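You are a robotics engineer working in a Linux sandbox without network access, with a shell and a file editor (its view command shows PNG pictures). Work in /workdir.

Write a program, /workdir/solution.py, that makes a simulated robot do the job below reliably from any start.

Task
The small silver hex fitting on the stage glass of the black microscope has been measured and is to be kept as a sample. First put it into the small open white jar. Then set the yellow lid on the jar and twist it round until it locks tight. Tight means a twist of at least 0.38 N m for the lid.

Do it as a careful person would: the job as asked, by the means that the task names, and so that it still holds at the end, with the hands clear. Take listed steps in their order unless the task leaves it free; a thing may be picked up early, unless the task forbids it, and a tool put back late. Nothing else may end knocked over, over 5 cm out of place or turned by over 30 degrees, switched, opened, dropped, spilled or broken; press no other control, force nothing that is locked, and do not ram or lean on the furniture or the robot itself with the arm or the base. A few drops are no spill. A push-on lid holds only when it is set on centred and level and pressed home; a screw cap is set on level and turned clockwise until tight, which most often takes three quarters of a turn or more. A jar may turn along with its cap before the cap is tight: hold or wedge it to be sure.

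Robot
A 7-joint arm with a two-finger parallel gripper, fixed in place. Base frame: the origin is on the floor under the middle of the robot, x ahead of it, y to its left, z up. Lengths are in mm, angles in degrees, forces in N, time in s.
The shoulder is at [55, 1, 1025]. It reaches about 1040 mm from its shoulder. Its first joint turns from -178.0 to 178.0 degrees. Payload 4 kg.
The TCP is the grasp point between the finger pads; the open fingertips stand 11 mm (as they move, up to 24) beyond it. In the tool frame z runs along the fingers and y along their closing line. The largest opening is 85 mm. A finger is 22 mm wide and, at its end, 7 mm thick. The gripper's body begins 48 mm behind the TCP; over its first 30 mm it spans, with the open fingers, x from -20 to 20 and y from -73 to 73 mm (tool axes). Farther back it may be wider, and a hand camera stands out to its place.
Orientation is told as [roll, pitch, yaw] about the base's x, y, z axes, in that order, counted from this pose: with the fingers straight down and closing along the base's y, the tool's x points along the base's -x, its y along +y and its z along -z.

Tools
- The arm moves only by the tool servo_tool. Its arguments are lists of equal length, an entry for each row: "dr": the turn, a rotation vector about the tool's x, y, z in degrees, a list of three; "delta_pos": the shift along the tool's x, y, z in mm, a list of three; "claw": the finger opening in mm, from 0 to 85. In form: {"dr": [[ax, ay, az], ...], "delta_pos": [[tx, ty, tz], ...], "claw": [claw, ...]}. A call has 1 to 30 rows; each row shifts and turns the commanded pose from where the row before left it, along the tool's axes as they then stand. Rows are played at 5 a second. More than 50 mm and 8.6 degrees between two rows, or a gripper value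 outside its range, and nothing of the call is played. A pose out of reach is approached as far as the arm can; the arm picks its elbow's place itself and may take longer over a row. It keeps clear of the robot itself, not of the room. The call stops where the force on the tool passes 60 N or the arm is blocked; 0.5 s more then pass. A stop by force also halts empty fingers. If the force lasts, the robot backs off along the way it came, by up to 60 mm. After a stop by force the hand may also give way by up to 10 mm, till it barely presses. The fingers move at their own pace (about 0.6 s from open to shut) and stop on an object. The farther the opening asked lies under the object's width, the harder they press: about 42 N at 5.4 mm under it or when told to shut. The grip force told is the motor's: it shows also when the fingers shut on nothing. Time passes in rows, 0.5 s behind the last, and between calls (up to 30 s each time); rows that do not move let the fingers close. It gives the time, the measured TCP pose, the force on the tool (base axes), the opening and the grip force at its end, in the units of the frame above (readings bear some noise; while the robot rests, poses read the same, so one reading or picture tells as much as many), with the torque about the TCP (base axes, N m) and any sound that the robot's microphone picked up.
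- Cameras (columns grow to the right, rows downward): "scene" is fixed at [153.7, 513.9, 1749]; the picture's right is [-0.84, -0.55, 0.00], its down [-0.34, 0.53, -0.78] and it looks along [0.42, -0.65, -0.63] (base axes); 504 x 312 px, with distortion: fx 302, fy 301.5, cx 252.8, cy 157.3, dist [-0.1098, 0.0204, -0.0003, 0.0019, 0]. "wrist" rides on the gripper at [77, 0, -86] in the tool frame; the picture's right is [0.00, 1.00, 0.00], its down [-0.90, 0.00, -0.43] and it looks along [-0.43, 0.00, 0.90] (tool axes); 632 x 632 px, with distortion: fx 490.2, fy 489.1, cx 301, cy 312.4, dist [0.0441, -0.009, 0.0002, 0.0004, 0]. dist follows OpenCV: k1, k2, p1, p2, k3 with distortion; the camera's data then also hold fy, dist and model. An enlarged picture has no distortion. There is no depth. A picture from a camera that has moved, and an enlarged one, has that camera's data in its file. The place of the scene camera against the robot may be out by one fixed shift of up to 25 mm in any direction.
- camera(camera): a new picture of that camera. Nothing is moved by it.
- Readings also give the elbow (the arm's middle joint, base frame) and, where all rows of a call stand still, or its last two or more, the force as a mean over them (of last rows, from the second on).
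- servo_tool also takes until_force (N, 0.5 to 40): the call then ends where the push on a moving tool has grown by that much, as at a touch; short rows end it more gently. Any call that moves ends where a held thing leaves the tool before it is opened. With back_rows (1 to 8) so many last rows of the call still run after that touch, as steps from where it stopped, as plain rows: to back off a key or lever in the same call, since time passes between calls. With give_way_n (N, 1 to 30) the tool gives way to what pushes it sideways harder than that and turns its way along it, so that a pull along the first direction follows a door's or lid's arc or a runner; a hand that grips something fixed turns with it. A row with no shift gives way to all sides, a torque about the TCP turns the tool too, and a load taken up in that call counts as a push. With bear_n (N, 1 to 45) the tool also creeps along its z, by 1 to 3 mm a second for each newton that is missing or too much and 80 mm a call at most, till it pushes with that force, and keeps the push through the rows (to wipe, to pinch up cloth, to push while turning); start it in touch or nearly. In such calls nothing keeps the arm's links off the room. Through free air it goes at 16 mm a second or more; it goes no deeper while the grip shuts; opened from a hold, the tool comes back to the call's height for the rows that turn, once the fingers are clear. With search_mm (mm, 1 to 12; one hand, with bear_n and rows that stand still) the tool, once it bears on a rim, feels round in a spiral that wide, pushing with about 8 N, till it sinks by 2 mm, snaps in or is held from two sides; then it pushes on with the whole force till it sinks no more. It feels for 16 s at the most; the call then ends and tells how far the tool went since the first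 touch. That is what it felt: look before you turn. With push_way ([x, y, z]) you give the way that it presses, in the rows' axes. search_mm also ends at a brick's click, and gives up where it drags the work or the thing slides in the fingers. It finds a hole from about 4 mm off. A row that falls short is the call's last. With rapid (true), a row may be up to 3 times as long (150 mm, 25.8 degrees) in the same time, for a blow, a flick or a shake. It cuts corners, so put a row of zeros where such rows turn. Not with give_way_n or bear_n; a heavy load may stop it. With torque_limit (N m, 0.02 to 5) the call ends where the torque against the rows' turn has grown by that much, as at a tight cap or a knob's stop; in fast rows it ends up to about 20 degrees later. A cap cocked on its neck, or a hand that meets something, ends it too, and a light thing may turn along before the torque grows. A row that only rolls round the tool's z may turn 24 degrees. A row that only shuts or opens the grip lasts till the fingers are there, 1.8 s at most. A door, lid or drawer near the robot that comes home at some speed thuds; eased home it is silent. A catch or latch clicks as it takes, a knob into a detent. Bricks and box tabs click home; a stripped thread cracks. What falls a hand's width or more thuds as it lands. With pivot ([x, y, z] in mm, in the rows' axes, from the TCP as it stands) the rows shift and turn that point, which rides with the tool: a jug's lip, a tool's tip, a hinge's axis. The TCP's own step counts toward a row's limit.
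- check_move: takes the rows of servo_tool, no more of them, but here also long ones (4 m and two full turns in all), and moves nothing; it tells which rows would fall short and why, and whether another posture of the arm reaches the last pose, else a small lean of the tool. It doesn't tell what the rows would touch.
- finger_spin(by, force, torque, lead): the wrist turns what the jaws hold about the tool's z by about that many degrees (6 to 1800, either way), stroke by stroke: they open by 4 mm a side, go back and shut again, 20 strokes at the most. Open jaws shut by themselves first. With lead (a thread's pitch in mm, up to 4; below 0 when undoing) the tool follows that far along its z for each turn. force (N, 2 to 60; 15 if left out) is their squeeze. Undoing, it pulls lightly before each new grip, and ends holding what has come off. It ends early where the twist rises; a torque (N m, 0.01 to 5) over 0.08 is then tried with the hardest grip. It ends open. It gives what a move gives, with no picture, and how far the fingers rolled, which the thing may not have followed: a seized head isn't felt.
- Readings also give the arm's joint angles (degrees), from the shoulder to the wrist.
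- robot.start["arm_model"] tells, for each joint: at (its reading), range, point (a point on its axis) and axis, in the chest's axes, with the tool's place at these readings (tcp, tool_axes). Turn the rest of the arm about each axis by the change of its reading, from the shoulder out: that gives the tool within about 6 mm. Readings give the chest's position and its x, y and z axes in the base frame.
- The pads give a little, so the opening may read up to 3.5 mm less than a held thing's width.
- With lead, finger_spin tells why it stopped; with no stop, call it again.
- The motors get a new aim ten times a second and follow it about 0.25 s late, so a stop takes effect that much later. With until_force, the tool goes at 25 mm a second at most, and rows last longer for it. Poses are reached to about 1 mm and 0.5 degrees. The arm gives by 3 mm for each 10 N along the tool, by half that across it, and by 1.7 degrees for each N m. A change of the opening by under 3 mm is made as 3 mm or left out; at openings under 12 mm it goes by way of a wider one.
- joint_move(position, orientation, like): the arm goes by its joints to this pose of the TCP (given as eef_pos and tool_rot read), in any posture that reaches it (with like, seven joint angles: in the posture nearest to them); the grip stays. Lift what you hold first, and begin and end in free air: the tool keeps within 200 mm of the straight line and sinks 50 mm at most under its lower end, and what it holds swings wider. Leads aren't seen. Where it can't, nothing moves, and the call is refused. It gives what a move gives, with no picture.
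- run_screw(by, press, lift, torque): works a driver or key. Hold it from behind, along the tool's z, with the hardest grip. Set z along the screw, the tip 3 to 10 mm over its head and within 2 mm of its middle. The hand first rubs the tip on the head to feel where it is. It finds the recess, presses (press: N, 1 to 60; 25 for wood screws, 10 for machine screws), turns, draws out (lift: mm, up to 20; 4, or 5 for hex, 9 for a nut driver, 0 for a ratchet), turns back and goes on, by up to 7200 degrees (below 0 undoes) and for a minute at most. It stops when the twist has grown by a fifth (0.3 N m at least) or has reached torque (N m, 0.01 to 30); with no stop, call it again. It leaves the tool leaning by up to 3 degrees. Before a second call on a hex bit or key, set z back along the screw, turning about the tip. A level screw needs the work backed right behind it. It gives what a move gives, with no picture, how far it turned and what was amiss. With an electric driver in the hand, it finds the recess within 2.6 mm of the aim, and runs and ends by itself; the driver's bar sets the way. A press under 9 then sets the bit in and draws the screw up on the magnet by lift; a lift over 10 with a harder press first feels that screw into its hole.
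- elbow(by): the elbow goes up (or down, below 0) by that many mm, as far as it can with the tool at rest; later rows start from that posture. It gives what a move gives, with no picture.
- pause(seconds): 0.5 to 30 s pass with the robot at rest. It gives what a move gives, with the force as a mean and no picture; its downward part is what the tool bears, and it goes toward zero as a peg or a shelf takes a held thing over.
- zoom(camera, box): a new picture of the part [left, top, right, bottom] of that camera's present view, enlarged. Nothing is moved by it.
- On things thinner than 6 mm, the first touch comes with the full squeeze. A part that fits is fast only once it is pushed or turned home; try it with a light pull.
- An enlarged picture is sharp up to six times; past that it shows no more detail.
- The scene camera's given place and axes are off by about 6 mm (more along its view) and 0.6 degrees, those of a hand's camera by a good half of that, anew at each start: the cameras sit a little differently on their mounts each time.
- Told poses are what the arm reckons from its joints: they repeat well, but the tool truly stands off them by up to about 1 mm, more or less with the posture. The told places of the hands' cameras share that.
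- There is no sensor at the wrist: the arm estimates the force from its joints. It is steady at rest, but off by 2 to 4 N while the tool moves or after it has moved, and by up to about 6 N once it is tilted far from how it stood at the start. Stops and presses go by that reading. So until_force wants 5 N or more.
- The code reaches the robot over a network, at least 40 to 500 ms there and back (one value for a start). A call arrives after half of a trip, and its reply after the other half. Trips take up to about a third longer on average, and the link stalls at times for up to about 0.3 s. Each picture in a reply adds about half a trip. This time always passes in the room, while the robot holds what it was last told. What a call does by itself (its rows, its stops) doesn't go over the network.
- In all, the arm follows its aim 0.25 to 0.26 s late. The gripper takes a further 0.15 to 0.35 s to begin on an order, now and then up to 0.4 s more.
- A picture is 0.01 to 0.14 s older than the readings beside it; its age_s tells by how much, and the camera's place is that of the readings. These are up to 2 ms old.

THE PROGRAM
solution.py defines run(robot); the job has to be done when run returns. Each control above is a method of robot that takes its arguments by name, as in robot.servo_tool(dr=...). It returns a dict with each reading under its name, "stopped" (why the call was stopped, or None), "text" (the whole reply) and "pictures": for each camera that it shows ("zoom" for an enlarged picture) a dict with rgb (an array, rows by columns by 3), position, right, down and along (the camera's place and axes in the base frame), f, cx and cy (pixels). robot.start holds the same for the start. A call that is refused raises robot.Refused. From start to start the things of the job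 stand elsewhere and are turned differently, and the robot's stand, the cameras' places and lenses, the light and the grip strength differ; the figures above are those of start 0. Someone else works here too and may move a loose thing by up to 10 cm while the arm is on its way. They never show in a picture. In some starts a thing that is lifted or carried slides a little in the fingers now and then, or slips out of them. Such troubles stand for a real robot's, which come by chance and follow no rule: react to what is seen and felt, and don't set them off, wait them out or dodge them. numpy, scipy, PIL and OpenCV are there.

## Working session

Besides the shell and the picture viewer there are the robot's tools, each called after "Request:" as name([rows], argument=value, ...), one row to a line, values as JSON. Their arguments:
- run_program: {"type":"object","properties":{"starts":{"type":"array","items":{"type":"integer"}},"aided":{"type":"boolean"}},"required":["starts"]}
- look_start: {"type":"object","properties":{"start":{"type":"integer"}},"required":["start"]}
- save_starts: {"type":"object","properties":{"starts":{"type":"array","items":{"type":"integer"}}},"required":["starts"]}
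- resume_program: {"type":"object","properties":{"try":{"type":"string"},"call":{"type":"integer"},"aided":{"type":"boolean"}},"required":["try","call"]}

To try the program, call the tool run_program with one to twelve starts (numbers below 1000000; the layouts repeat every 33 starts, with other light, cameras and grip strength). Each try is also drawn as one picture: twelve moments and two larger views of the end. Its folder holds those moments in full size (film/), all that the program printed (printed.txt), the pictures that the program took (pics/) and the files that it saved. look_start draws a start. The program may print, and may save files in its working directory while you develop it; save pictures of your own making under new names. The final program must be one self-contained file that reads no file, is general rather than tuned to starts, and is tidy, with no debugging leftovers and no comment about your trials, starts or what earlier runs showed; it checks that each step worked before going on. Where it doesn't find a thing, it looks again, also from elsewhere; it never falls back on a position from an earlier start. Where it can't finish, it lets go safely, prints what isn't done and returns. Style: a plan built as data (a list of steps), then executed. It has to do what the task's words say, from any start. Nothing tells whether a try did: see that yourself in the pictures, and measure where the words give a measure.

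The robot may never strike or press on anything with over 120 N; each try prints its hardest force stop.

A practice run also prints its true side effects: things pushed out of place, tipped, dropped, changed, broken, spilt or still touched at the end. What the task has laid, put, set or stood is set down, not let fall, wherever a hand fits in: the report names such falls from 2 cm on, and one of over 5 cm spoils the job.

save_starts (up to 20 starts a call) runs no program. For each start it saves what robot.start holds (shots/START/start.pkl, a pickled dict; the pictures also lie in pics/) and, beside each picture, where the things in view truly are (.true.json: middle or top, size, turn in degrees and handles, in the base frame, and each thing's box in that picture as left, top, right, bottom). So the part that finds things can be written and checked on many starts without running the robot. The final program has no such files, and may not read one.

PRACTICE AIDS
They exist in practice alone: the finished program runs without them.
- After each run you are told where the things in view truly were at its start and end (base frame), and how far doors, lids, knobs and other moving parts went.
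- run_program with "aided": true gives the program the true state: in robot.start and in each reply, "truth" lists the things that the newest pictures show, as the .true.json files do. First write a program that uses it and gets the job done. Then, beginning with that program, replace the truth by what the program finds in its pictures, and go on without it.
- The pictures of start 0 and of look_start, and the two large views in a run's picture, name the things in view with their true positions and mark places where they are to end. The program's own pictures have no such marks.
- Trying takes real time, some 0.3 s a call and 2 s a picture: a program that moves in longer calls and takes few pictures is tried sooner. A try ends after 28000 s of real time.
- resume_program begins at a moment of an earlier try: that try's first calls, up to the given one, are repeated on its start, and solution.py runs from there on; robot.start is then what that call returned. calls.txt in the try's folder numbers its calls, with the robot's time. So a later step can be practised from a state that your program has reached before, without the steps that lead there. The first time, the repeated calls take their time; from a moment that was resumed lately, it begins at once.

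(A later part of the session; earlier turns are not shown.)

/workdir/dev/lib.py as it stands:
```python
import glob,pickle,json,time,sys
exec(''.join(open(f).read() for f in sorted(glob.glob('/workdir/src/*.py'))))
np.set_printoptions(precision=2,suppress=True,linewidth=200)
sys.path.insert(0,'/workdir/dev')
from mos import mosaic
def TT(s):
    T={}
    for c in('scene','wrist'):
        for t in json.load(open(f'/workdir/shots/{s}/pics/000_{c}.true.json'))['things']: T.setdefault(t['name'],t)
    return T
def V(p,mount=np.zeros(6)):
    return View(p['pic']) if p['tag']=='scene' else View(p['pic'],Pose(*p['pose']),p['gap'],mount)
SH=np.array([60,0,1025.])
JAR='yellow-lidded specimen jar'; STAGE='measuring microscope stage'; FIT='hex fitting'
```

Request:
run_program(starts=[14,16,17,18,19,20,21,22], aided=true)

```text
start 14: the program ran to its end; ended at 485 s after 235 calls; force stops 0; side effects: none; picture: runs/075_start14/film.png
truly, at the start (base frame, mm): hex fitting middle [589.0, -322.0, 1155.0], turned 87.0 degrees; yellow-lidded specimen jar middle [596.0, -83.0, 943.0], turned 110.0 degrees; measuring microscope lamp dial middle [441.0, -240.0, 978.0], turned to 180.0 degrees (shut 0.0, open 180.0); measuring microscope stage middle [590.0, -351.0, 1114.0], slid to 0.0 (shut -20.0, open 20.0); lid middle [400.0, 112.0, 921.0], turned -90.0 degrees; instrument case middle [750.0, 32.0, 944.0], turned -90.0 degrees; measuring microscope front feed screw middle [424.0, -413.0, 1062.0], turned to 0.0 degrees (shut -3600.0, open 3600.0); instrument case middle [700.0, 232.0, 927.0], turned -93.0 degrees; measuring microscope head middle [635.0, -350.0, 1423.0], slid to 10.0 (shut 0.0, open 40.0); micrometer case middle [500.0,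 312.0, 926.0], turned -90.0 degrees; outside micrometer middle [500.0, 307.0, 935.0], turned -90.0 degrees
truly, at the end (base frame, mm): yellow-lidded specimen jar middle [534.0, -33.0, 943.0], turned -116.0 degrees; lid middle [534.0, -33.0, 968.0], turned 141.0 degrees; instrument case middle [750.0, 32.0, 944.0], turned -90.0 degrees; measuring microscope cross slide middle [589.0, -350.0, 1062.0], slid to 0.0 (shut -20.0, open 20.0); measuring microscope stage middle [590.0, -351.0, 1114.0], slid to 0.0 (shut -20.0, open 20.0); measuring microscope front feed screw middle [424.0, -413.0, 1062.0], turned to 0.0 degrees (shut -3600.0, open 3600.0); instrument case middle [700.0, 232.0, 927.0], turned -93.0 degrees; micrometer case middle [500.0, 312.0, 926.0], turned -90.0 degrees; outside micrometer middle [500.0, 307.0, 935.0], turned -90.0 degrees
truly, parts that move: measuring microscope lamp dial turns from 0 (shut) to 180 (open) degrees: 180 at the start, 180 to 180 on the way, 180 at the end; measuring microscope stage slides from -20 (shut) to 20 (open) mm: 0 at the start, 0 to 0 on the way, 0 at the end; measuring microscope front feed screw turns from -3600 (shut) to 3600 (open) degrees: 0 at the start, 0 to 0 on the way, 0 at the end; measuring microscope head slides from 0 (shut) to 40 (open) mm: 10 at the start, 10 to 10 on the way, 10 at the end; measuring microscope cross slide slides from -20 (shut) to 20 (open) mm: 0 at the start, 0 to 0 on the way, 0 at the end; third counter unit shallow drawer slides from 0 (shut) to 394 (open) mm: 0 at the start, 0 to 0 on the way, 0 at the end; measuring microscope side feed screw turns from -3600 (shut) to 3600 (open) degrees: 0 at the start, 0 to 0 on the way, 0 at the end; fourth counter unit shallow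 drawer slides from 0 (shut) to 394 (open) mm: 0 at the start, 0 to 0 on the way, 0 at the end

start 16: the program ran to its end; ended at 460 s after 232 calls; force stops 0; side effects: none; picture: runs/075_start16/film.png
truly, at the start (base frame, mm): hex fitting middle [776.0, -229.0, 1155.0], turned -167.0 degrees; yellow-lidded specimen jar middle [764.0, -36.0, 943.0], turned -128.0 degrees; measuring microscope lamp dial middle [591.0, -140.0, 978.0], turned to 180.0 degrees (shut 0.0, open 180.0); lid middle [587.0, 170.0, 921.0], turned -90.0 degrees; measuring microscope front feed screw middle [574.0, -313.0, 1062.0], turned to 0.0 degrees (shut -3600.0, open 3600.0); measuring microscope stage middle [740.0, -251.0, 1114.0], slid to 0.0 (shut -20.0, open 20.0); measuring microscope cross slide middle [739.0, -250.0, 1062.0], slid to 0.0 (shut -20.0, open 20.0)
truly, at the end (base frame, mm): yellow-lidded specimen jar middle [765.0, 63.0, 943.0], turned 53.0 degrees; lid middle [765.0, 63.0, 968.0], turned -91.0 degrees; instrument case middle [937.0, 90.0, 944.0], turned -90.0 degrees; measuring microscope lamp dial middle [591.0, -140.0, 978.0], turned to 180.0 degrees (shut 0.0, open 180.0); measuring microscope stage middle [740.0, -251.0, 1114.0], slid to 0.0 (shut -20.0, open 20.0); measuring microscope cross slide middle [739.0, -250.0, 1062.0], slid to 0.0 (shut -20.0, open 20.0); instrument case middle [887.0, 290.0, 927.0], turned -93.0 degrees; third counter unit shallow drawer middle [680.0, 105.0, 766.0], slid to 0.0 (shut 0.0, open 394.0); micrometer case middle [687.0, 370.0, 926.0], turned -90.0 degrees; measuring microscope front feed screw middle [574.0, -313.0, 1062.0], turned to 0.0 degrees (shut -3600.0, open 3600.0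); measuring microscope head middle [785.0, -250.0, 1423.0], slid to 10.0 (shut 0.0, open 40.0)
truly, parts that move: measuring microscope lamp dial turns from 0 (shut) to 180 (open) degrees: 180 at the start, 180 to 180 on the way, 180 at the end; measuring microscope front feed screw turns from -3600 (shut) to 3600 (open) degrees: 0 at the start, 0 to 0 on the way, 0 at the end; measuring microscope stage slides from -20 (shut) to 20 (open) mm: 0 at the start, 0 to 0 on the way, 0 at the end; measuring microscope cross slide slides from -20 (shut) to 20 (open) mm: 0 at the start, 0 to 0 on the way, 0 at the end; measuring microscope head slides from 0 (shut) to 40 (open) mm: 10 at the start, 10 to 10 on the way, 10 at the end; third counter unit shallow drawer slides from 0 (shut) to 394 (open) mm: 0 at the start, 0 to 0 on the way, 0 at the end; measuring microscope side feed screw turns from -3600 (shut) to 3600 (open) degrees: 0 at the start, 0 to 0 on the way, 0 at the end; fourth counter unit shallow drawer slides from 0 (shut) to 394 (open) mm: 0 at the start, 0 to 0 on the way, 0 at the end

start 17: the program ran to its end; ended at 316 s after 176 calls; force stops 0; side effects: none; picture: runs/075_start17/film.png
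truly, at the start (base frame, mm): hex fitting middle [363.0, -659.0, 1155.0], turned -140.0 degrees; yellow-lidded specimen jar middle [559.0, -317.0, 943.0], turned -10.0 degrees; lid middle [470.0, -159.0, 921.0], turned -135.0 degrees; outside micrometer middle [678.0, -92.0, 935.0], turned -135.0 degrees; micrometer case middle [682.0, -88.0, 926.0], turned -135.0 degrees; measuring microscope lamp dial middle [319.0, -446.0, 978.0], turned to 180.0 degrees (shut 0.0, open 180.0)
truly, at the end (base frame, mm): yellow-lidded specimen jar middle [562.0, -318.0, 943.0], turned -170.0 degrees; lid middle [562.0, -318.0, 968.0], turned 174.0 degrees; instrument case middle [661.0, -463.0, 944.0], turned -135.0 degrees; measuring microscope lamp dial middle [319.0, -446.0, 978.0], turned to 180.0 degrees (shut 0.0, open 180.0); instrument case middle [767.0, -286.0, 927.0], turned -138.0 degrees; micrometer case middle [682.0, -88.0, 926.0], turned -135.0 degrees; outside micrometer middle [678.0, -92.0, 935.0], turned -135.0 degrees; third counter unit shallow drawer middle [555.0, -336.0, 766.0], slid to 0.0 (shut 0.0, open 394.0); measuring microscope stage middle [346.0, -630.0, 1114.0], slid to 0.0 (shut -20.0, open 20.0); measuring microscope front feed screw middle [185.0, -556.0, 1062.0], turned to 0.0 degrees (shut -3600.0, open 3600.0)
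truly, parts that move: measuring microscope lamp dial turns from 0 (shut) to 180 (open) degrees: 180 at the start, 180 to 180 on the way, 180 at the end; measuring microscope front feed screw turns from -3600 (shut) to 3600 (open) degrees: 0 at the start, 0 to 0 on the way, 0 at the end; measuring microscope head slides from 0 (shut) to 40 (open) mm: 10 at the start, 10 to 10 on the way, 10 at the end; measuring microscope stage slides from -20 (shut) to 20 (open) mm: 0 at the start, 0 to 0 on the way, 0 at the end; third counter unit shallow drawer slides from 0 (shut) to 394 (open) mm: 0 at the start, 0 to 0 on the way, 0 at the end; measuring microscope cross slide slides from -20 (shut) to 20 (open) mm: 0 at the start, 0 to 0 on the way, 0 at the end; measuring microscope side feed screw turns from -3600 (shut) to 3600 (open) degrees: 0 at the start, 0 to 0 on the way, 0 at the end; fourth counter unit shallow drawer slides from 0 (shut) to 394 (open) mm: 0 at the start, 0 to 0 on the way, 0 at the end

start 18: the program ran to its end; ended at 426 s after 219 calls; force stops 0; side effects: none; picture: runs/075_start18/film.png
truly, at the start (base frame, mm): hex fitting middle [762.0, -266.0, 1155.0], turned -152.0 degrees; yellow-lidded specimen jar middle [690.0, 118.0, 943.0], turned -58.0 degrees; measuring microscope lamp dial middle [591.0, -140.0, 978.0], turned to 180.0 degrees (shut 0.0, open 180.0); lid middle [550.0, 233.0, 921.0], turned -90.0 degrees; measuring microscope front feed screw middle [574.0, -313.0, 1062.0], turned to 0.0 degrees (shut -3600.0, open 3600.0)
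truly, at the end (base frame, mm): yellow-lidded specimen jar middle [691.0, 118.0, 943.0], turned 111.0 degrees; lid middle [691.0, 118.0, 968.0], turned 175.0 degrees; instrument case middle [900.0, 153.0, 944.0], turned -90.0 degrees; measuring microscope cross slide middle [739.0, -250.0, 1062.0], slid to 0.0 (shut -20.0, open 20.0); instrument case middle [850.0, 353.0, 927.0], turned -93.0 degrees; measuring microscope stage middle [740.0, -251.0, 1114.0], slid to 0.0 (shut -20.0, open 20.0); micrometer case middle [650.0, 433.0, 926.0], turned -90.0 degrees; measuring microscope front feed screw middle [574.0, -313.0, 1062.0], turned to 0.0 degrees (shut -3600.0, open 3600.0)
truly, parts that move: measuring microscope lamp dial turns from 0 (shut) to 180 (open) degrees: 180 at the start, 180 to 180 on the way, 180 at the end; measuring microscope front feed screw turns from -3600 (shut) to 3600 (open) degrees: 0 at the start, 0 to 0 on the way, 0 at the end; measuring microscope head slides from 0 (shut) to 40 (open) mm: 10 at the start, 10 to 10 on the way, 10 at the end; measuring microscope stage slides from -20 (shut) to 20 (open) mm: 0 at the start, 0 to 0 on the way, 0 at the end; measuring microscope cross slide slides from -20 (shut) to 20 (open) mm: 0 at the start, 0 to 0 on the way, 0 at the end; third counter unit shallow drawer slides from 0 (shut) to 394 (open) mm: 0 at the start, 0 to 0 on the way, 0 at the end; measuring microscope side feed screw turns from -3600 (shut) to 3600 (open) degrees: 0 at the start, 0 to 0 on the way, 0 at the end; fourth counter unit shallow drawer slides from 0 (shut) to 394 (open) mm: 0 at the start, 0 to 0 on the way, 0 at the end

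start 19: the program ran to its end; ended at 135 s after 57 calls; force stops 0; side effects: none; picture: runs/075_start19/film.png
truly, at the start (base frame, mm): hex fitting middle [473.0, -764.0, 1155.0], turned 77.0 degrees; yellow-lidded specimen jar middle [535.0, -526.0, 943.0], turned 138.0 degrees; lid middle [580.0, -269.0, 921.0], turned -135.0 degrees; outside micrometer middle [788.0, -201.0, 935.0], turned -135.0 degrees; micrometer case middle [792.0, -198.0, 926.0], turned -135.0 degrees
truly, at the end (base frame, mm): hex fitting middle [473.0, -764.0, 1155.0], turned 77.0 degrees; yellow-lidded specimen jar middle [541.0, -387.0, 943.0], turned 138.0 degrees; measuring microscope stage middle [452.0, -736.0, 1114.0], slid to 0.0 (shut -20.0, open 20.0); measuring microscope cross slide middle [452.0, -735.0, 1062.0], slid to 0.0 (shut -20.0, open 20.0); measuring microscope head middle [484.0, -767.0, 1423.0], slid to 10.0 (shut 0.0, open 40.0); measuring microscope front feed screw middle [291.0, -662.0, 1062.0], turned to 0.0 degrees (shut -3600.0, open 3600.0); measuring microscope lamp dial middle [425.0, -552.0, 978.0], turned to 180.0 degrees (shut 0.0, open 180.0); measuring microscope side feed screw middle [266.0, -926.0, 1124.0], turned to 0.0 degrees (shut -3600.0, open 3600.0); instrument case middle [771.0, -573.0, 944.0], turned -135.0 degrees
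truly, parts that move: measuring microscope lamp dial turns from 0 (shut) to 180 (open) degrees: 180 at the start, 180 to 180 on the way, 180 at the end; third counter unit shallow drawer slides from 0 (shut) to 394 (open) mm: 0 at the start, 0 to 0 on the way, 0 at the end; measuring microscope cross slide slides from -20 (shut) to 20 (open) mm: 0 at the start, 0 to 0 on the way, 0 at the end; measuring microscope stage slides from -20 (shut) to 20 (open) mm: 0 at the start, 0 to 0 on the way, 0 at the end; measuring microscope front feed screw turns from -3600 (shut) to 3600 (open) degrees: 0 at the start, 0 to 0 on the way, 0 at the end; measuring microscope head slides from 0 (shut) to 40 (open) mm: 10 at the start, 10 to 10 on the way, 10 at the end; measuring microscope side feed screw turns from -3600 (shut) to 3600 (open) degrees: 0 at the start, 0 to 0 on the way, 0 at the end

start 20: the program ran to its end; ended at 33 s after 25 calls; force stops 0; side effects: none; picture: runs/075_start20/film.png
truly, at the start (base frame, mm): hex fitting middle [754.0, 35.0, 1155.0], turned -176.0 degrees; yellow-lidded specimen jar middle [622.0, 175.0, 943.0], turned -63.0 degrees; measuring microscope lamp dial middle [623.0, 0.0, 978.0], turned to 180.0 degrees (shut 0.0, open 180.0); measuring microscope front feed screw middle [733.0, -134.0, 1062.0], turned to 0.0 degrees (shut -3600.0, open 3600.0); measuring microscope stage middle [807.0, 28.0, 1114.0], slid to 0.0 (shut -20.0, open 20.0); measuring microscope cross slide middle [806.0, 27.0, 1062.0], slid to 0.0 (shut -20.0, open 20.0); lid middle [325.0, 241.0, 921.0], turned -45.0 degrees
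truly, at the end (base frame, mm): hex fitting middle [754.0, 35.0, 1155.0], turned -176.0 degrees; yellow-lidded specimen jar middle [622.0, 175.0, 943.0], turned -63.0 degrees; measuring microscope head middle [838.0, 60.0, 1423.0], slid to 10.0 (shut 0.0, open 40.0); measuring microscope lamp dial middle [623.0, 0.0, 978.0], turned to 180.0 degrees (shut 0.0, open 180.0); measuring microscope stage middle [807.0, 28.0, 1114.0], slid to 0.0 (shut -20.0, open 20.0); measuring microscope front feed screw middle [733.0, -134.0, 1062.0], turned to 0.0 degrees (shut -3600.0, open 3600.0)
truly, parts that move: measuring microscope lamp dial turns from 0 (shut) to 180 (open) degrees: 180 at the start, 180 to 180 on the way, 180 at the end; measuring microscope front feed screw turns from -3600 (shut) to 3600 (open) degrees: 0 at the start, 0 to 0 on the way, 0 at the end; measuring microscope stage slides from -20 (shut) to 20 (open) mm: 0 at the start, 0 to 0 on the way, 0 at the end; measuring microscope cross slide slides from -20 (shut) to 20 (open) mm: 0 at the start, 0 to 0 on the way, 0 at the end; measuring microscope head slides from 0 (shut) to 40 (open) mm: 10 at the start, 10 to 10 on the way, 10 at the end

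start 21: the program ran to its end; ended at 472 s after 243 calls; force stops 1, the hardest at 60 N; side effects: none; picture: runs/075_start21/film.png
truly, at the start (base frame, mm): hex fitting middle [705.0, 197.0, 1155.0], turned -68.0 degrees; yellow-lidded specimen jar middle [400.0, 348.0, 943.0], turned -2.0 degrees; measuring microscope lamp dial middle [481.0, 142.0, 978.0], turned to 180.0 degrees (shut 0.0, open 180.0); measuring microscope front feed screw middle [591.0, 8.0, 1062.0], turned to 0.0 degrees (shut -3600.0, open 3600.0); measuring microscope stage middle [665.0, 169.0, 1114.0], slid to 0.0 (shut -20.0, open 20.0); measuring microscope cross slide middle [664.0, 169.0, 1062.0], slid to 0.0 (shut -20.0, open 20.0); lid middle [265.0, 364.0, 921.0], turned -45.0 degrees
truly, at the end (base frame, mm): yellow-lidded specimen jar middle [449.0, 316.0, 943.0], turned 180.0 degrees; lid middle [449.0, 316.0, 968.0], turned -153.0 degrees; measuring microscope cross slide middle [664.0, 169.0, 1062.0], slid to 0.0 (shut -20.0, open 20.0); measuring microscope stage middle [665.0, 169.0, 1114.0], slid to 0.0 (shut -20.0, open 20.0); instrument case middle [569.0, 555.0, 944.0], turned -45.0 degrees; measuring microscope front feed screw middle [591.0, 8.0, 1062.0], turned to 0.0 degrees (shut -3600.0, open 3600.0); micrometer case middle [194.0, 576.0, 926.0], turned -45.0 degrees; instrument case middle [392.0, 661.0, 927.0], turned -48.0 degrees; outside micrometer middle [198.0, 572.0, 935.0], turned -45.0 degrees
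truly, parts that move: measuring microscope lamp dial turns from 0 (shut) to 180 (open) degrees: 180 at the start, 180 to 180 on the way, 180 at the end; measuring microscope front feed screw turns from -3600 (shut) to 3600 (open) degrees: 0 at the start, 0 to 0 on the way, 0 at the end; measuring microscope stage slides from -20 (shut) to 20 (open) mm: 0 at the start, 0 to 0 on the way, 0 at the end; measuring microscope cross slide slides from -20 (shut) to 20 (open) mm: 0 at the start, 0 to 0 on the way, 0 at the end; measuring microscope head slides from 0 (shut) to 40 (open) mm: 10 at the start, 10 to 10 on the way, 10 at the end; measuring microscope side feed screw turns from -3600 (shut) to 3600 (open) degrees: 0 at the start, 0 to 0 on the way, 0 at the end; fourth counter unit shallow drawer slides from 0 (shut) to 394 (open) mm: 0 at the start, 0 to 0 on the way, 0 at the end

start 22: the program ran to its end; ended at 415 s after 61 calls; force stops 0; side effects: none; picture: runs/075_start22/film.png
truly, at the start (base frame, mm): hex fitting middle [507.0, 450.0, 1155.0], turned -92.0 degrees; yellow-lidded specimen jar middle [214.0, 570.0, 943.0], turned -121.0 degrees; measuring microscope front feed screw middle [513.0, 324.0, 1062.0], turned to 0.0 degrees (shut -3600.0, open 3600.0); measuring microscope lamp dial middle [340.0, 341.0, 978.0], turned to 180.0 degrees (shut 0.0, open 180.0)
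truly, at the end (base frame, mm): hex fitting middle [507.0, 450.0, 1155.0], turned -92.0 degrees; yellow-lidded specimen jar middle [110.0, 428.0, 943.0], turned -48.0 degrees; measuring microscope lamp dial middle [340.0, 341.0, 978.0], turned to 180.0 degrees (shut 0.0, open 180.0); lid middle [30.0, 263.0, 921.0], turned 0.0 degrees; measuring microscope stage middle [451.0, 490.0, 1114.0], slid to 0.0 (shut -20.0, open 20.0); measuring microscope cross slide middle [450.0, 489.0, 1062.0], slid to 0.0 (shut -20.0, open 20.0); measuring microscope front feed screw middle [513.0, 324.0, 1062.0], turned to 0.0 degrees (shut -3600.0, open 3600.0); instrument case middle [106.0, 613.0, 944.0], turned -3.0 degrees; micrometer case middle [-170.0, 363.0, 926.0], turned 0.0 degrees; outside micrometer middle [-165.0, 363.0, 935.0], turned 0.0 degrees; instrument case middle [-90.0, 563.0, 927.0], turned -3.0 degrees; measuring microscope head middle [450.0, 535.0, 1423.0], slid to 10.0 (shut 0.0, open 40.0)
truly, parts that move: measuring microscope front feed screw turns from -3600 (shut) to 3600 (open) degrees: 0 at the start, 0 to 0 on the way, 0 at the end; measuring microscope lamp dial turns from 0 (shut) to 180 (open) degrees: 180 at the start, 180 to 180 on the way, 180 at the end; measuring microscope head slides from 0 (shut) to 40 (open) mm: 10 at the start, 10 to 10 on the way, 10 at the end; measuring microscope stage slides from -20 (shut) to 20 (open) mm: 0 at the start, 0 to 0 on the way, 0 at the end; measuring microscope cross slide slides from -20 (shut) to 20 (open) mm: 0 at the start, 0 to 0 on the way, 0 at the end
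```

```bash
cd /workdir; python dev/sum.py 075 | cut -c1-700; python dev/err.py 075
```

```text
075_start14 fsmfftfftptsrwfwtttB grip 23 fill 0.03,0.22 REL -90 -103 +13 DONE | make room round the jar: the jar is not where it was | take the fitting:  (stopped in row 3: the held thing left the tool) | wedge the jar:  (stopped in row 7: the held thing left the tool) | T 0.40 N m. | T 0.48 N m. | T 0.52 N m.
075_start16 fsmfmftpfmftsrwtttB grip 35 fill 0.24 REL -132 -144 +12 DONE | make room round the jar: the jar is not where it was | put the fitting into the jar: the jar is not where it was | T 0.34 N m. | T 0.52 N m. | T 0.52 N m.
075_start17 fsftptsrwfwfttB grip 44 fill 0.17 REL -4 -16 +12 DONE | wedge the jar:  (stopped in row 9: the held thing left the tool) | wedge the jar: the jar has slipped from the fingers | T 0.45 N m. | T 0.51 N m.
075_start18 fsmftpfftptsrwtttB grip 28 fill 0.02,0.21 REL 79 64 +15 DONE | put the fitting into the jar:  (stopped in row 6: the held thing left the tool) | T 0.29 N m. | T 0.44 N m. | T 0.52 N m.
075_start19 fsmfsssssssss grip 43 fill  REL None None  FAIL | shift the fitting to where it can be taken: there is no room for the hand | shift the fitting to where it can be taken: there is no room for the hand | shift the fitting to where it can be taken: there is no room for the hand | shift the fitting to where it can be taken: there is no room for the hand | shift the fitting to where it can be taken: there is no room for the hand | shift the fitting to where it can be taken: there is no room for the hand | shift the fitting to where it can be taken: there is no room for the hand | shift the fitting to where it can be taken: there is no room for the hand | shift the fitting to where it 
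075_start20 fsssssssss grip 0 fill  REL None None  FAIL | survey the counter: it found no way there; nothing moved | survey the counter: it found no way there; nothing moved | survey the counter: it found no way there; nothing moved | survey the counter: it found no way there; nothing moved | survey the counter: it found no way there; nothing moved | survey the counter: it found no way there; nothing moved | survey the counter: it found no way there; nothing moved | survey the counter: it found no way there; nothing moved | survey the counter: it found no way there; nothing moved | Not done: survey the counter; find the jar; find the lid; make room round the jar; find the fitting; shift the 
075_start21 fsmfmftptsrwttfwttB grip 25 fill 0.14 REL 41 27 +14 DONE | make room round the jar: the fingers did not shut on the jar | twist the lid tight: the fingers do not stay on the lid's edge | twist the lid tight: the jar is not where it was | T 0.56 N m. | T 0.52 N m.
075_start22 fsmfffffffff grip 38 fill  REL None None  FAIL | find the fitting: the fitting is not to be seen | find the fitting: the fitting is not to be seen | find the fitting: the fitting is not to be seen | find the fitting: the fitting is not to be seen | find the fitting: the fitting is not to be seen | find the fitting: the fitting is not to be seen | find the fitting: the fitting is not to be seen | find the fitting: the fitting is not to be seen | find the fitting: the fitting is not to be seen | Not done: find the fitting; shift the fitting to where it can be taken; take the fitting; put the fitting into the jar; take the l
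075_start14 22 along -0.4±0.8 across 0.6±0.5 max 1.9 mount [-2.3  2.2  2.5  0.1  0.   0. ]
075_start16 24 along 0.1±0.6 across 0.1±0.6 max 1.5 mount [ 0.7 -2.6 -2.5 -0.5 -0.  -0. ]
075_start17 16 along -0.4±0.4 across 0.3±0.4 max 1.4 mount [-1.  -0.5  0.8 -0.2 -0.2  0.3]
075_start18 22 along -0.6±0.6 across 0.9±0.4 max 1.7 mount [-1.5  3.8 -1.  -0.1  0.1  0.1]
075_start21 25 along -0.9±0.5 across 0.2±0.9 max 2.5 mount [ 3.1  1.4 -4.5 -0.2 -0.3  0. ]
```

```bash
cd /workdir; cat dev/l.sh; tail -32 runs/075_start19/log.txt | grep -v "^STEP shift\|no room" | cut -c1-220; echo; head -40 runs/075_start20/log.txt | cut -c1-220
```

```text
# l.sh run [pattern]: compact log
f=$(ls -d /workdir/runs/*$1 | tail -1)/log.txt
grep -v " rest<" $f | sed -E 's/ q \[[^]]*\]//; s/stops so far: [0-9]+, the hardest at [0-9]+ N//; s/stopped in row [0-9]+: the force on the tool changed.*/TOUCH/; s/array//g; s/np.float64//; s/ +/ /g; s/\[ /[/g; s/(servo|joint) //; s/ \| / /' | grep -E "${2:-.}" | cut -c1-${3:-175}
47 t108 servo rest<seek<locate_fitting [ 452.9 -614.8 1241.5] h-86.6 t65.0 r-0.0 F [ 0.2 -0.6 -2.2] Tz -0.07 g 85.2 0.1 q [-41  27   1  68  60  47 -72] 
48 PIC 11 seek<locate_fitting<action | fit[473, -764, 1155]y77t0 jar[541, -387, 943]y138t0
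    find_glass (array([ 450.8, -736.1,    0. ]), np.float64(-45.0)) [0.55, 0.6, 0.26, 0.48] 0.6s
    pick_out_fitting (array([ 473.4, -764.6, 1155. ]), 'axis', array([0., 0.])) [0.53] 1.4s
49 t114 servo recover [ 452.9 -614.8 1241.4] h-86.6 t65.0 r-0.0 F [ 0.2 -0.7 -2.2] Tz -0.09 g 85.2 0.2 q [-41  27   1  68  60  47 -72] 
50 t117 servo recover [ 452.9 -614.8 1241.4] h-86.6 t65.0 r-0.0 F [ 0.2 -0.7 -2.2] Tz -0.09 g 85.2 0.0 q [-41  27   1  68  60  47 -72] 
51 t120 servo recover [ 452.9 -614.8 1241.4] h-86.6 t65.0 r-0.0 F [ 0.2 -0.7 -2.2] Tz -0.08 g 85.2 0.0 q [-41  27   1  68  60  47 -72] 
52 t122 servo recover [ 452.9 -614.8 1241.4] h-86.6 t65.0 r-0.0 F [ 0.2 -0.7 -2.2] Tz -0.09 g 85.2 0.0 q [-41  27   1  68  60  47 -72] 
53 t125 servo recover [ 452.9 -614.8 1241.4] h-86.6 t65.0 r-0.0 F [ 0.2 -0.6 -2.3] Tz -0.09 g 85.2 0.0 q [-41  27   1  68  60  47 -72] 
54 t127 servo recover [ 452.9 -614.8 1241.4] h-86.6 t65.0 r-0.0 F [ 0.2 -0.7 -2.3] Tz -0.09 g 85.2 0.2 q [-41  27   1  68  60  47 -72] 
55 t130 servo recover [ 452.9 -614.8 1241.4] h-86.6 t65.0 r-0.0 F [ 0.2 -0.7 -2.2] Tz -0.08 g 85.2 0.1 q [-41  27   1  68  60  47 -72] 
56 t132 servo recover [ 452.9 -614.8 1241.4] h-86.6 t65.0 r-0.0 F [ 0.2 -0.7 -2.2] Tz -0.07 g 85.2 0.1 q [-41  27   1  68  60  47 -72] 
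57 t135 servo recover [ 452.9 -614.8 1241.4] h-86.6 t65.0 r-0.0 F [ 0.2 -0.7 -2.2] Tz -0.1 g 85.2 0.0 q [-41  27   1  68  60  47 -72] 
Not done: shift the fitting to where it can be taken; take the fitting; put the fitting into the jar; take the lid; set the lid on the jar; run the lid down its thread; wedge the jar; twist the lid tight; put the jar bac

start fit[754, 35, 1155]y-176t0 jar[622, 175, 943]y-63t0 lid[325, 241, 921]y-45t0
STEP find the microscope call 0
1 t1 servo move<find_microscope<action [ 486.3 -107.7 1199.7] h180.0 t0.1 r0.0 F [-1.1 -0.8  1.1] Tz 0.07 g 85.0 0.0 q [  -3   19   20   56   -7  106 -160] 
2 t10 joint swing<find_microscope<action [ 429.7  -89.7 1319.1] h-15.2 t64.9 r-0.3 F [ 2.8 -0.3 -0.9] Tz 0.03 g 85.0 0.0 q [ -9 -30   0 109   8  36  -9] 
3 t11 servo rest<find_microscope<action [ 429.9  -89.7 1319. ] h-15.2 t64.9 r-0.3 F [ 2.9 -0.3 -0.8] Tz 0.04 g 85.0 0.1 q [ -9 -30   0 109   8  36  -9] 
4 PIC 0 find_microscope<action | fit[754, 35, 1155]y-176t0 jar[622, 175, 943]y-63t0
    find_glass (array([810.6,  25.6,   0. ]), np.float64(44.8)) [0.55, 0.6, 0.39, 0.08] 0.5s
5 t13 joint swing<find_microscope<action [ 458.7   13.3 1370.3] h1.7 t74.9 r0.1 F [ 3.6 -1.8 -0.3] Tz 0.46 g 85.0 0.1 q [  2 -30   0 109   1  26  -1] 
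6 t14 servo rest<find_microscope<action [ 458.8   13.5 1370.3] h1.7 t75.0 r0.1 F [ 4.  -1.3 -0.3] Tz 0.42 g 85.0 0.0 q [  2 -30   0 109   1  26  -1] 
7 PIC 1 find_microscope<action | fit[754, 35, 1155]y-176t0 jar[622, 175, 943]y-63t0
    find_glass (array([812.3,  28.7,   0. ]), np.float64(45.2)) [0.53, 0.6, 0.11, 0.36] 0.5s
STEP survey the counter call 7
8 joint_move REFUSED it found no way there; nothing moved swing<go<survey_counter<action
survey the counter: it found no way there; nothing moved
9 t17 servo recover [ 458.8   13.5 1370.3] h1.7 t75.0 r0.1 F [ 4.1 -1.4 -0.5] Tz 0.43 g 85.0 0.0 q [  2 -30   0 109   1  26  -1] 
STEP survey the counter call 9
10 joint_move REFUSED it found no way there; nothing moved swing<go<survey_counter<action
survey the counter: it found no way there; nothing moved
11 t19 servo recover [ 458.8   13.5 1370.3] h1.7 t75.0 r0.1 F [ 4.  -1.4 -0.4] Tz 0.43 g 85.0 0.1 q [  2 -30   0 109   1  26  -1] 
STEP survey the counter call 11
12 joint_move REFUSED it found no way there; nothing moved swing<go<survey_counter<action
survey the counter: it found no way there; nothing moved
13 t21 servo recover [ 458.8   13.5 1370.3] h1.7 t75.0 r0.1 F [ 3.9 -1.4 -0.4] Tz 0.43 g 85.0 0.0 q [  2 -30   0 109   1  26  -1] 
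STEP survey the counter call 13
14 joint_move REFUSED it found no way there; nothing moved swing<go<survey_counter<action
survey the counter: it found no way there; nothing moved
15 t23 servo recover [ 458.8   13.5 1370.3] h1.7 t75.0 r0.1 F [ 3.9 -1.4 -0.5] Tz 0.42 g 85.0 0.1 q [  2 -30   0 109   1  26  -1] 
STEP survey the counter call 15
16 joint_move REFUSED it found no way there; nothing moved swing<go<survey_counter<action
survey the counter: it found no way there; nothing moved
17 t25 servo recover [ 458.8   13.5 1370.3] h1.7 t75.0 r0.1 F [ 3.9 -1.4 -0.5] Tz 0.42 g 85.0 0.1 q [  2 -30   0 109   1  26  -1] 
STEP survey the counter call 17
18 joint_move REFUSED it found no way there; nothing moved swing<go<survey_counter<action
survey the counter: it found no way there; nothing moved
19 t27 servo recover [ 458.8   13.5 1370.3] h1.7 t75.0 r0.1 F [ 3.8 -1.5 -0.5] Tz 0.44 g 85.0 0.1 q [  2 -30   0 109   1  26  -1] 
STEP survey the counter call 19
20 joint_move REFUSED it found no way there; nothing moved swing<go<survey_counter<action
survey the counter: it found no way there; nothing moved
21 t29 servo recover [ 458.8   13.5 1370.3] h1.7 t75.0 r0.1 F [ 3.7 -1.3 -0.4] Tz 0.43 g 85.0 0.0 q [  2 -30   0 109   1  26  -1] 
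STEP survey the counter call 21
```

```bash
cd /workdir; sed -n '/STEP make room/,$p' runs/075_start22/log.txt | cut -c1-200 | head -60
```

```text
STEP make room round the jar call 32
33 t93 servo grip<carry_jar<move_jar [  62.9  376.3 1104.5] h-17.7 t10.0 r0.2 F [1.4 0.5 0.3] Tz 0.1 g 60.1 0.1 q [  49   27  -76   82   32   98 -140] 
34 t97 joint swing<go<carry_jar [ 176.1  527.4 1068.4] h47.6 t49.8 r-0.1 F [2.5 1.  0.3] Tz 0.28 g 60.5 0.1 q [  45   32  -77  108   87   73 -105] 
35 t98 servo rest<carry_jar<move_jar [ 176.   527.4 1068.5] h47.6 t49.9 r-0.1 F [2.5 1.1 0.2] Tz 0.27 g 60.5 0.0 q [  45   32  -77  108   87   73 -105] 
36 PIC 10 carry_jar<move_jar<make_room<action | fit[507, 450, 1155]y-92t0 jar[214, 570, 943]y-121t0 lid[30, 263, 921]y0t0
    find_jar [212.1 569.5 972. ] [0.8] 0.1s
37 t102 servo move<carry_jar<move_jar [ 176.3  527.5 1017.3] h47.5 t50.1 r0.3 F [2.2 1.5 0.3] Tz 0.19 g 60.1 0.2 q [  49   36  -72  114   94   73 -114] 
38 t103 servo rest<carry_jar<move_jar [ 176.4  527.5 1017.6] h47.6 t50.2 r0.3 F [2.2 1.5 0.4] Tz 0.18 g 60.5 0.1 q [  49   36  -72  114   94   73 -114] 
39 PIC 11 carry_jar<move_jar<make_room<action | fit[507, 450, 1155]y-92t0 jar[214, 570, 943]y-121t0 lid[30, 263, 921]y0t0
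    find_jar [212.6 569.3 972. ] [0.8] 0.1s
40 t107 servo move<settle<carry_jar [204.8 561.2 978.9] h47.5 t49.8 r-0.1 F [ 3.3  2.  -0.8] Tz 0.14 g 60.5 0.0 q [  49   43  -67  111  101   71 -115] 
41 t109 servo grip<take<carry_jar [204.8 561.2 979.3] h47.5 t49.8 r-0.1 F [ 3.3  1.7 -0.4] Tz 0.14 g 40.3 37.9 q [  49   43  -67  111  101   71 -115] 
42 t110 servo move<carry_jar<move_jar [204.9 561.2 991.3] h47.5 t49.8 r-0.1 F [2.1 1.8 1. ] Tz 0.08 g 40.3 37.9 q [  49   42  -68  110   99   71 -113] 
43 t114 servo move<carry_jar<move_jar [115.7 417.4 991.2] h119.7 t49.9 r0.1 F [2.5 2.1 0.5] Tz 0.49 g 40.3 37.4 q [ -2  24 -67 130 122 -24 -68] 
44 t116 servo feel<lower_jar<set_jar_down [115.9 417.4 980.8] h119.6 t49.9 r0.1 F [0.8 1.1 2.2] Tz 0.33 g 40.3 38.4 q [  0  27 -67 131 121 -21 -66] stopped in row 8: the force on the tool changed by a
45 t118 servo grip<release<set_jar_down [115.9 417.4 980.8] h119.7 t49.9 r0.1 F [0.8 1.2 1.2] Tz 0.32 g 55.6 0.1 q [  0  27 -67 130 121 -21 -66] 
46 t119 servo move<set_jar_down<move_jar [ 138.6  377.5 1019.5] h119.6 t49.9 r0.1 F [0.6 2.9 0.8] Tz 0.2 g 55.6 0.1 q [-17  16 -68 129 126 -40 -67] 
47 t120 servo rest<set_jar_down<move_jar [ 138.5  377.4 1019.5] h119.6 t49.9 r0.1 F [0.7 2.9 0.9] Tz 0.2 g 55.6 0.1 q [-17  16 -68 129 126 -40 -67] 
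48 PIC 12 set_jar_down<move_jar<make_room<action | fit[507, 450, 1155]y-92t0 jar[110, 428, 943]y-48t0 lid[30, 263, 921]y0t0
    find_jar [108.7 428.8 972. ] [0.8] 0.1s
49 t122 servo move<set_jar_down<move_jar [ 138.8  377.2 1069.6] h119.7 t49.9 r0.2 F [2.3 2.6 1. ] Tz 0.43 g 55.6 0.1 q [-30   5 -74 123 125 -56 -71] 
STEP find the fitting call 49
50 t123 servo grip<seek<locate_fitting [ 139.   377.2 1069.6] h119.7 t49.9 r0.1 F [2.3 2.7 1.1] Tz 0.42 g 85.3 0.0 q [-30   6 -74 123 125 -56 -71] 
find the fitting: the fitting is not to be seen
51 t155 servo recover [ 139.   377.2 1069.6] h119.7 t49.9 r0.1 F [2.3 2.6 1. ] Tz 0.43 g 85.3 0.1 q [-30   6 -74 123 125 -56 -71] 
52 t158 servo back_off<recover [ 157.9  343.9 1111.8] h119.6 t50.0 r0.3 F [0.5 2.8 1. ] Tz 0.17 g 85.3 0.0 q [-33  -6 -58 118 124 -79 -67] 
STEP find the fitting call 52
find the fitting: the fitting is not to be seen
53 t190 servo recover [ 157.5  344.  1111.8] h119.7 t50.0 r0.2 F [0.5 2.5 0.1] Tz 0.16 g 85.3 0.1 q [-33  -6 -58 118 124 -79 -67] 
54 t193 servo back_off<recover [ 176.6  311.3 1153.8] h119.7 t49.9 r0.3 F [1.6 2.7 2. ] Tz 0.35 g 85.3 0.1 q [-31  -8 -47 112 126 -91 -68] 
STEP find the fitting call 54
find the fitting: the fitting is not to be seen
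55 t225 servo recover [ 176.4  310.8 1153.8] h119.8 t50.0 r0.2 F [1.  2.7 2.2] Tz 0.36 g 85.3 0.0 q [-31  -8 -47 112 126 -91 -68] 
STEP find the fitting call 55
find the fitting: the fitting is not to be seen
56 t257 servo recover [ 176.4  310.8 1153.8] h119.8 t50.0 r0.2 F [1.  2.7 2.3] Tz 0.36 g 85.3 0.0 q [-31  -8 -47 112 126 -91 -68] 
STEP find the fitting call 56
find the fitting: the fitting is not to be seen
57 t288 servo recover [ 176.4  310.8 1153.8] h119.8 t50.0 r0.2 F [1.1 2.8 2.1] Tz 0.37 g 85.3 0.1 q [-31  -8 -47 112 126 -91 -68] 
STEP find the fitting call 57
find the fitting: the fitting is not to be seen
58 t320 servo recover [ 176.4  310.8 1153.8] h119.8 t50.0 r0.2 F [1.1 2.8 2.3] Tz 0.36 g 85.3 0.0 q [-31  -8 -47 112 126 -91 -68] 
STEP find the fitting call 58
find the fitting: the fitting is not to be seen
59 t351 servo recover [ 176.4  310.8 1153.8] h119.8 t50.0 r0.2 F [1.1 2.8 2.3] Tz 0.36 g 85.3 0.1 q [-31  -8 -47 112 126 -91 -68] 
STEP find the fitting call 59
find the fitting: the fitting is not to be seen
60 t383 servo recover [ 176.4  310.8 1153.8] h119.8 t50.0 r0.2 F [1.1 2.9 2.2] Tz 0.38 g 85.3 0.0 q [-31  -8 -47 112 126 -91 -68] 
STEP find the fitting call 60
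find the fitting: the fitting is not to be seen
61 t415 servo recover [ 176.4  310.8 1153.8] h119.8 t50.0 r0.2 F [0.9 2.9 2.1] Tz 0.34 g 85.3 0.1 q [-31  -8 -47 112 126 -91 -68] 
Not done: find the fitting; shift the fitting to where it can be taken; take the fitting; put the fitting into the jar; take the lid; set the lid on the jar; run the lid down its thread; wedge the jar
```

```bash
cd /workdir; cat dev/mock.py; cat dev/res.py
```

```text
# mock.py [starts] [seed]: the plan on a kinematic stand-in; tells setbacks and the least clearances
exec(open('/workdir/dev/lib.py').read())
import io,traceback
from multiprocessing import Pool
SITES=pickle.load(open('/workdir/dev/sites2.pkl','rb'))
LAY=pickle.load(open('/workdir/dev/layouts.pkl','rb'))
GRAY=np.full((632,632,3),100,np.uint8)
class Refused(Exception): pass
class World:
    Refused=Refused
    def __init__(w,s,seed):
        w.start=dict(pickle.load(open(f'/workdir/shots/{s}/start.pkl','rb'))); w.K=Kinematics(w.start)
        w.site=Site(*SITES[s]); w.rng=np.random.default_rng(seed*100+s); w.seed=seed
        w.th={'jar':Pose(at(LAY[s]['jar'],RIM_Z),np.eye(3)),'lid':Pose(at(LAY[s]['lid'],COUNTER_Z+7.5),np.eye(3)),'fitting':Pose(at(LAY[s]['fit'],GLASS_Z+15),np.eye(3))}
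        w.home=w.th['jar'].p; w.filled=w.capped=False; w.held=None; w.gap=85.; w.q=np.array(w.start['joint angles'],float); w.pose=w.K.pose(w.q)
        w.low=(999,''); w.link=(999,''); w.short=[]; w.n=0; w.moved=None; w.first=True
        w.event=w.rng.integers(25,130) if 0<seed<100 else -1; w.drop=seed>=100
    def reaches(w,pose):
        q=w.K.posture(pose); return q[3]>12 and np.all(q>w.K.limits[:,0])and np.all(q<w.K.limits[:,1])
    def where(w): return next(f.name for f in traceback.extract_stack()[::-1] if f.name in vars(Job) and f.name!='grasp_fitting')
    def visit(w,pose,q=None,free=False):
        if w.held: w.th[w.held]=moved_with(pose,w.pose,w.th[w.held])
        w.pose=pose; w.q=w.K.posture(pose) if q is None else q
        if w.first: return
        c=w.site.clearance([pose],max(1,round(w.gap/5)*5),COUNTER_Z-6).min()
        if c<w.low[0]: w.low=(round(c),w.where())
        P=w.K.links(w.q); c=w.site.distance(P).min()-65; P=P[5:]
        over=w.site.local(P)[:,0]>COUNTER_EDGE-60
        if over.any(): c=min(c,(P[over,2]-65-CLUTTER_Z).min()+30)
        if c<w.link[0]: w.link=(round(c),w.where())
        if not w.reaches(pose) and w.where() not in w.short: w.short.append(w.where())
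    def reply(w,stopped=None):
        w.n+=1
        if w.n>=w.event>0 and not w.moved: w.shove()
        return {'eef_pos':w.pose.p.tolist(),'tool_rot':Rotation.from_matrix(w.pose.R@TOOL_AT_ZERO).as_euler('xyz',degrees=True).tolist(),'joint angles':w.q.tolist(),'wrist_force':[0,0,0],'ft_torque':[0,0,0],'finger_gap':w.gap,'stopped':stopped}
    def shove(w):
        name=w.rng.choice(['jar','jar','lid','fitting'])
        if name==w.held or name=='lid' and w.capped or name=='fitting' and w.filled or np.linalg.norm(w.th[name].p-w.pose.p)<130: return
        p=w.th[name].p+toward(w.rng.uniform(0,360))*w.rng.uniform(40,100); x,y,z=w.site.local(p)
        if name=='fitting':
            if z>1000 and (abs(x)>100 or abs(y)>190): return
        elif x<COUNTER_EDGE+30 or x>60 or y>480 or w.site.distance(at(p,950))<30 or any(apart(p,t.p)<60 for k,t in w.th.items() if k!=name and k!='fitting' and not w.capped): return
        w.th[name]=Pose(p,w.th[name].R); w.moved=f'{name}->{x:.0f},{y:.0f}'
        if name=='jar': w.home=None
    def blocked(w,pose):
        if not w.held: return w.gap<5 and w.capped and (pose.p+pose.R[:,2]*FINGERTIP)[2]<CAPPED_Z-1.5
        t=moved_with(pose,w.pose,w.th[w.held]).p
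        if w.held=='jar': x,y,_=w.site.local(t); return t[2]<RIM_Z-.5 or y<170 and x>BASE_FRONT-JAR_R+.5
        if w.held=='lid': return t[2]<(970 if apart(t,w.th['jar'].p)<5 else COUNTER_Z+7)
        return t[2]<w.site.below(t)[2]+(12 if is_lying(w.th['fitting']) else 15)
    def servo_tool(w,dr,delta_pos,claw,until_force=None,**kw):
        for r,d in zip(dr,delta_pos):
            assert np.linalg.norm(d)<=50 and (np.linalg.norm(r)<=8.6 or np.linalg.norm(r[:2])<.1 and abs(r[2])<=24)
            pose=Pose(w.pose.p+w.pose.R@d,w.pose.R@turned(r))
            if until_force and w.blocked(pose): return w.reply('touch')
            w.visit(pose)
            if w.drop and w.held=='fitting' and w.where()=='bottle_fitting' and w.rng.random()<.12:
                w.drop=False; t=w.th['fitting'].p
                for _ in range(200):
                    p=w.site.below(t+at(w.rng.normal(0,40,2),0)); x,y,z=w.site.local(p)
                    if x>COUNTER_EDGE+15 and w.site.distance(p+UP*16)>15 and min(apart(p,w.th[k].p) for k in ('jar','lid'))>45: break
                tilt=w.rng.choice([0,99,99,99,180]); w.th['fitting']=Pose(p+UP*RESTS[tilt],turned(UP*w.rng.uniform(0,360))@turned((0,tilt,0))@turned(UP*30))
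                w.held=None; w.gap=0; w.moved=f'drop {x:.0f},{y:.0f},{z:.0f} t{tilt} h{wrap(bearing(w.th["fitting"].R[:,2])-w.site.yaw):.0f}'
                return w.reply('left the tool')
        c=claw[-1]
        if w.held and c>w.gap:
            t=w.th[w.held].p
            if w.held=='fitting' and apart(t,w.th['jar'].p)<5: w.filled=True
            if w.held=='fitting' and not w.filled: f=w.th['fitting']; w.th['fitting']=Pose(w.site.below(t)+UP*(12.2 if is_lying(f) else 15),f.R)
            if w.held=='lid' and apart(t,w.th['jar'].p)<5: w.capped=True
            if w.held=='jar': w.th['jar']=Pose(at(t,RIM_Z),np.eye(3))
            w.held=None
        if not w.held:
            old,w.gap=w.gap,c
            for name,width,off in (('jar',47 if w.capped else 41,0),('lid',47,0),('fitting',20,6)):
                if name=='lid' and w.capped or name=='fitting' and w.filled: continue
                if c<width<old and np.linalg.norm(w.th[name].p+w.th[name].R[:,2]*off-w.pose.p-w.pose.R[:,2]*15)<(22 if off else 9): w.held,w.gap=name,width
        return w.reply()
    def joint_move(w,position,orientation,like):
        if np.linalg.norm(w.K.links(np.array(like))[:,:2]-MAST,axis=1).min()<112: raise Refused('mast')
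        for q in np.linspace(w.q,like,15): w.visit(w.K.pose(q),q)
        w.visit(Pose(np.array(position),Rotation.from_euler('xyz',orientation,degrees=True).as_matrix()@TOOL_AT_ZERO)); w.first=False
        return w.reply()
    def check_move(w,dr,delta_pos,claw):
        pose=w.pose
        for r,d in zip(dr,delta_pos):
            pose=Pose(pose.p+pose.R@d,pose.R@turned(r))
            if not w.K.reaches(pose): return {'would fall short':1}
        return {}
    def camera(w,camera):
        R=w.pose.R; a=R@unit(CAMERA_AIM)
        return {'pictures':{'wrist':dict(rgb=GRAY,position=w.pose.p+R@CAMERA,right=R[:,1],down=np.cross(a,R[:,1]),along=a,f=490,cx=301,cy=312)}}
    def sees(w,view,p,r,least=.5):
        P=p+circle(r,12); ok=np.isfinite(view.sample(view.light,P))&((P-view.position)@view.axes[:,2]>0)
        ok&=(w.site.distance(np.linspace(P+UP*3,view.position,40)).min(0)>0)
        return ok.mean()>=least
def one(a):
    s,seed=a; w=World(s,seed); G=globals()
    def near(p,q,reach): return np.abs(p-q)[:2].max()<reach+4
    G['find_glass']=lambda v,sh: w.site if w.sees(v,at(w.site.origin,GLASS_Z),75,.8) else None
    G['mount_error']=lambda vs,c: np.zeros(6) if len(vs)>2 else None
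    G['find_jar']=lambda v,n,r: w.th['jar'].p if not w.capped and near(w.th['jar'].p,n,r) and w.sees(v,w.th['jar'].p,20,.4) else None
    def lid(v,n,r,top):
        p=at(w.th['jar'].p,CAPPED_Z-7.5) if w.capped else w.th['lid'].p
        return p if abs(p[2]+7.5-top)<5 and near(p,n,r) and w.sees(v,p,20) else None
    G['find_lid']=lid
    G['find_fitting']=lambda v,n,r,*a: w.th['fitting'] if not w.filled and abs(w.th['fitting'].p[2]-15-n[2])<5 and near(w.th['fitting'].p,n,r) and w.sees(v,w.th['fitting'].p+UP*5,5) else None
    G['pick_out_fitting']=lambda v,P: w.th['fitting'] if len(P) and not w.filled and np.linalg.norm(P+UP*14-w.th['fitting'].p,axis=1).min()<12 and w.sees(v,w.th['fitting'].p+UP*5,5) else None
    G['find_held_lid']=lambda v,e: e
    G['jar_shows']=lambda v,rim: apart(rim,w.th['jar'].p)<5
    G['jar_is_filled']=lambda v,rim: w.filled
    Job.twist=lambda j,t: .5
    out=io.StringIO(); t=time.process_time()
    with contextlib.redirect_stdout(out):
        try: run(w)
        except Exception: traceback.print_exc(file=out)
    L=[l for l in out.getvalue().split('\n') if l and not l.startswith('The lid bore')]; ok=L[-1].startswith('The fitting is in')
    off=0 if w.home is None else apart(w.home,w.th['jar'].p)
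    c=Counter(L[:-1] if ok else L)
    bad=not ok or len(L)>1+2*bool(w.moved) or off>45 or w.low[0]<3 or w.link[0]<10 or bool(w.short)
    return bad,f"{s}/{seed} {'ok' if ok else 'FAIL'} n{w.n} {time.process_time()-t:.0f}s off{off:.0f} hand{w.low} link{w.link} {w.short or ''} {w.moved or ''} "+' | '.join(f'{v}x {k[:110]}' for k,v in c.items())
if __name__=='__main__':
    S=eval(sys.argv[1]) if len(sys.argv)>1 else range(33); seeds=eval(sys.argv[2]) if len(sys.argv)>2 else [0]
    with Pool() as p: R=p.map(one,[(s,k) for k in seeds for s in S],1)
    for l in [l for bad,l in R if bad or len(sys.argv)>3][:14]: print(l[:330])
    print(sum(b for b,_ in R),'bad of',len(R))
# res.py run call : build solution.py that resumes at the plan step that began after that call
import sys,pickle,glob,base64,subprocess
r=glob.glob(f'/workdir/runs/*{sys.argv[1]}')[-1]; S=pickle.load(open(r+'/states.pkl','rb'))
if len(sys.argv)<3: print({k:v['step'] for k,v in S.items()}); sys.exit()
st=S[int(sys.argv[2])]; st['n']=int(sys.argv[2])
open('/workdir/dev/state.py','w').write(f"\nSTATE = {base64.b64encode(pickle.dumps(st))!r}\n")
subprocess.run(['sh','/workdir/dev/mk.sh','dev/harness.py','dev/state.py']+sys.argv[3:])
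```

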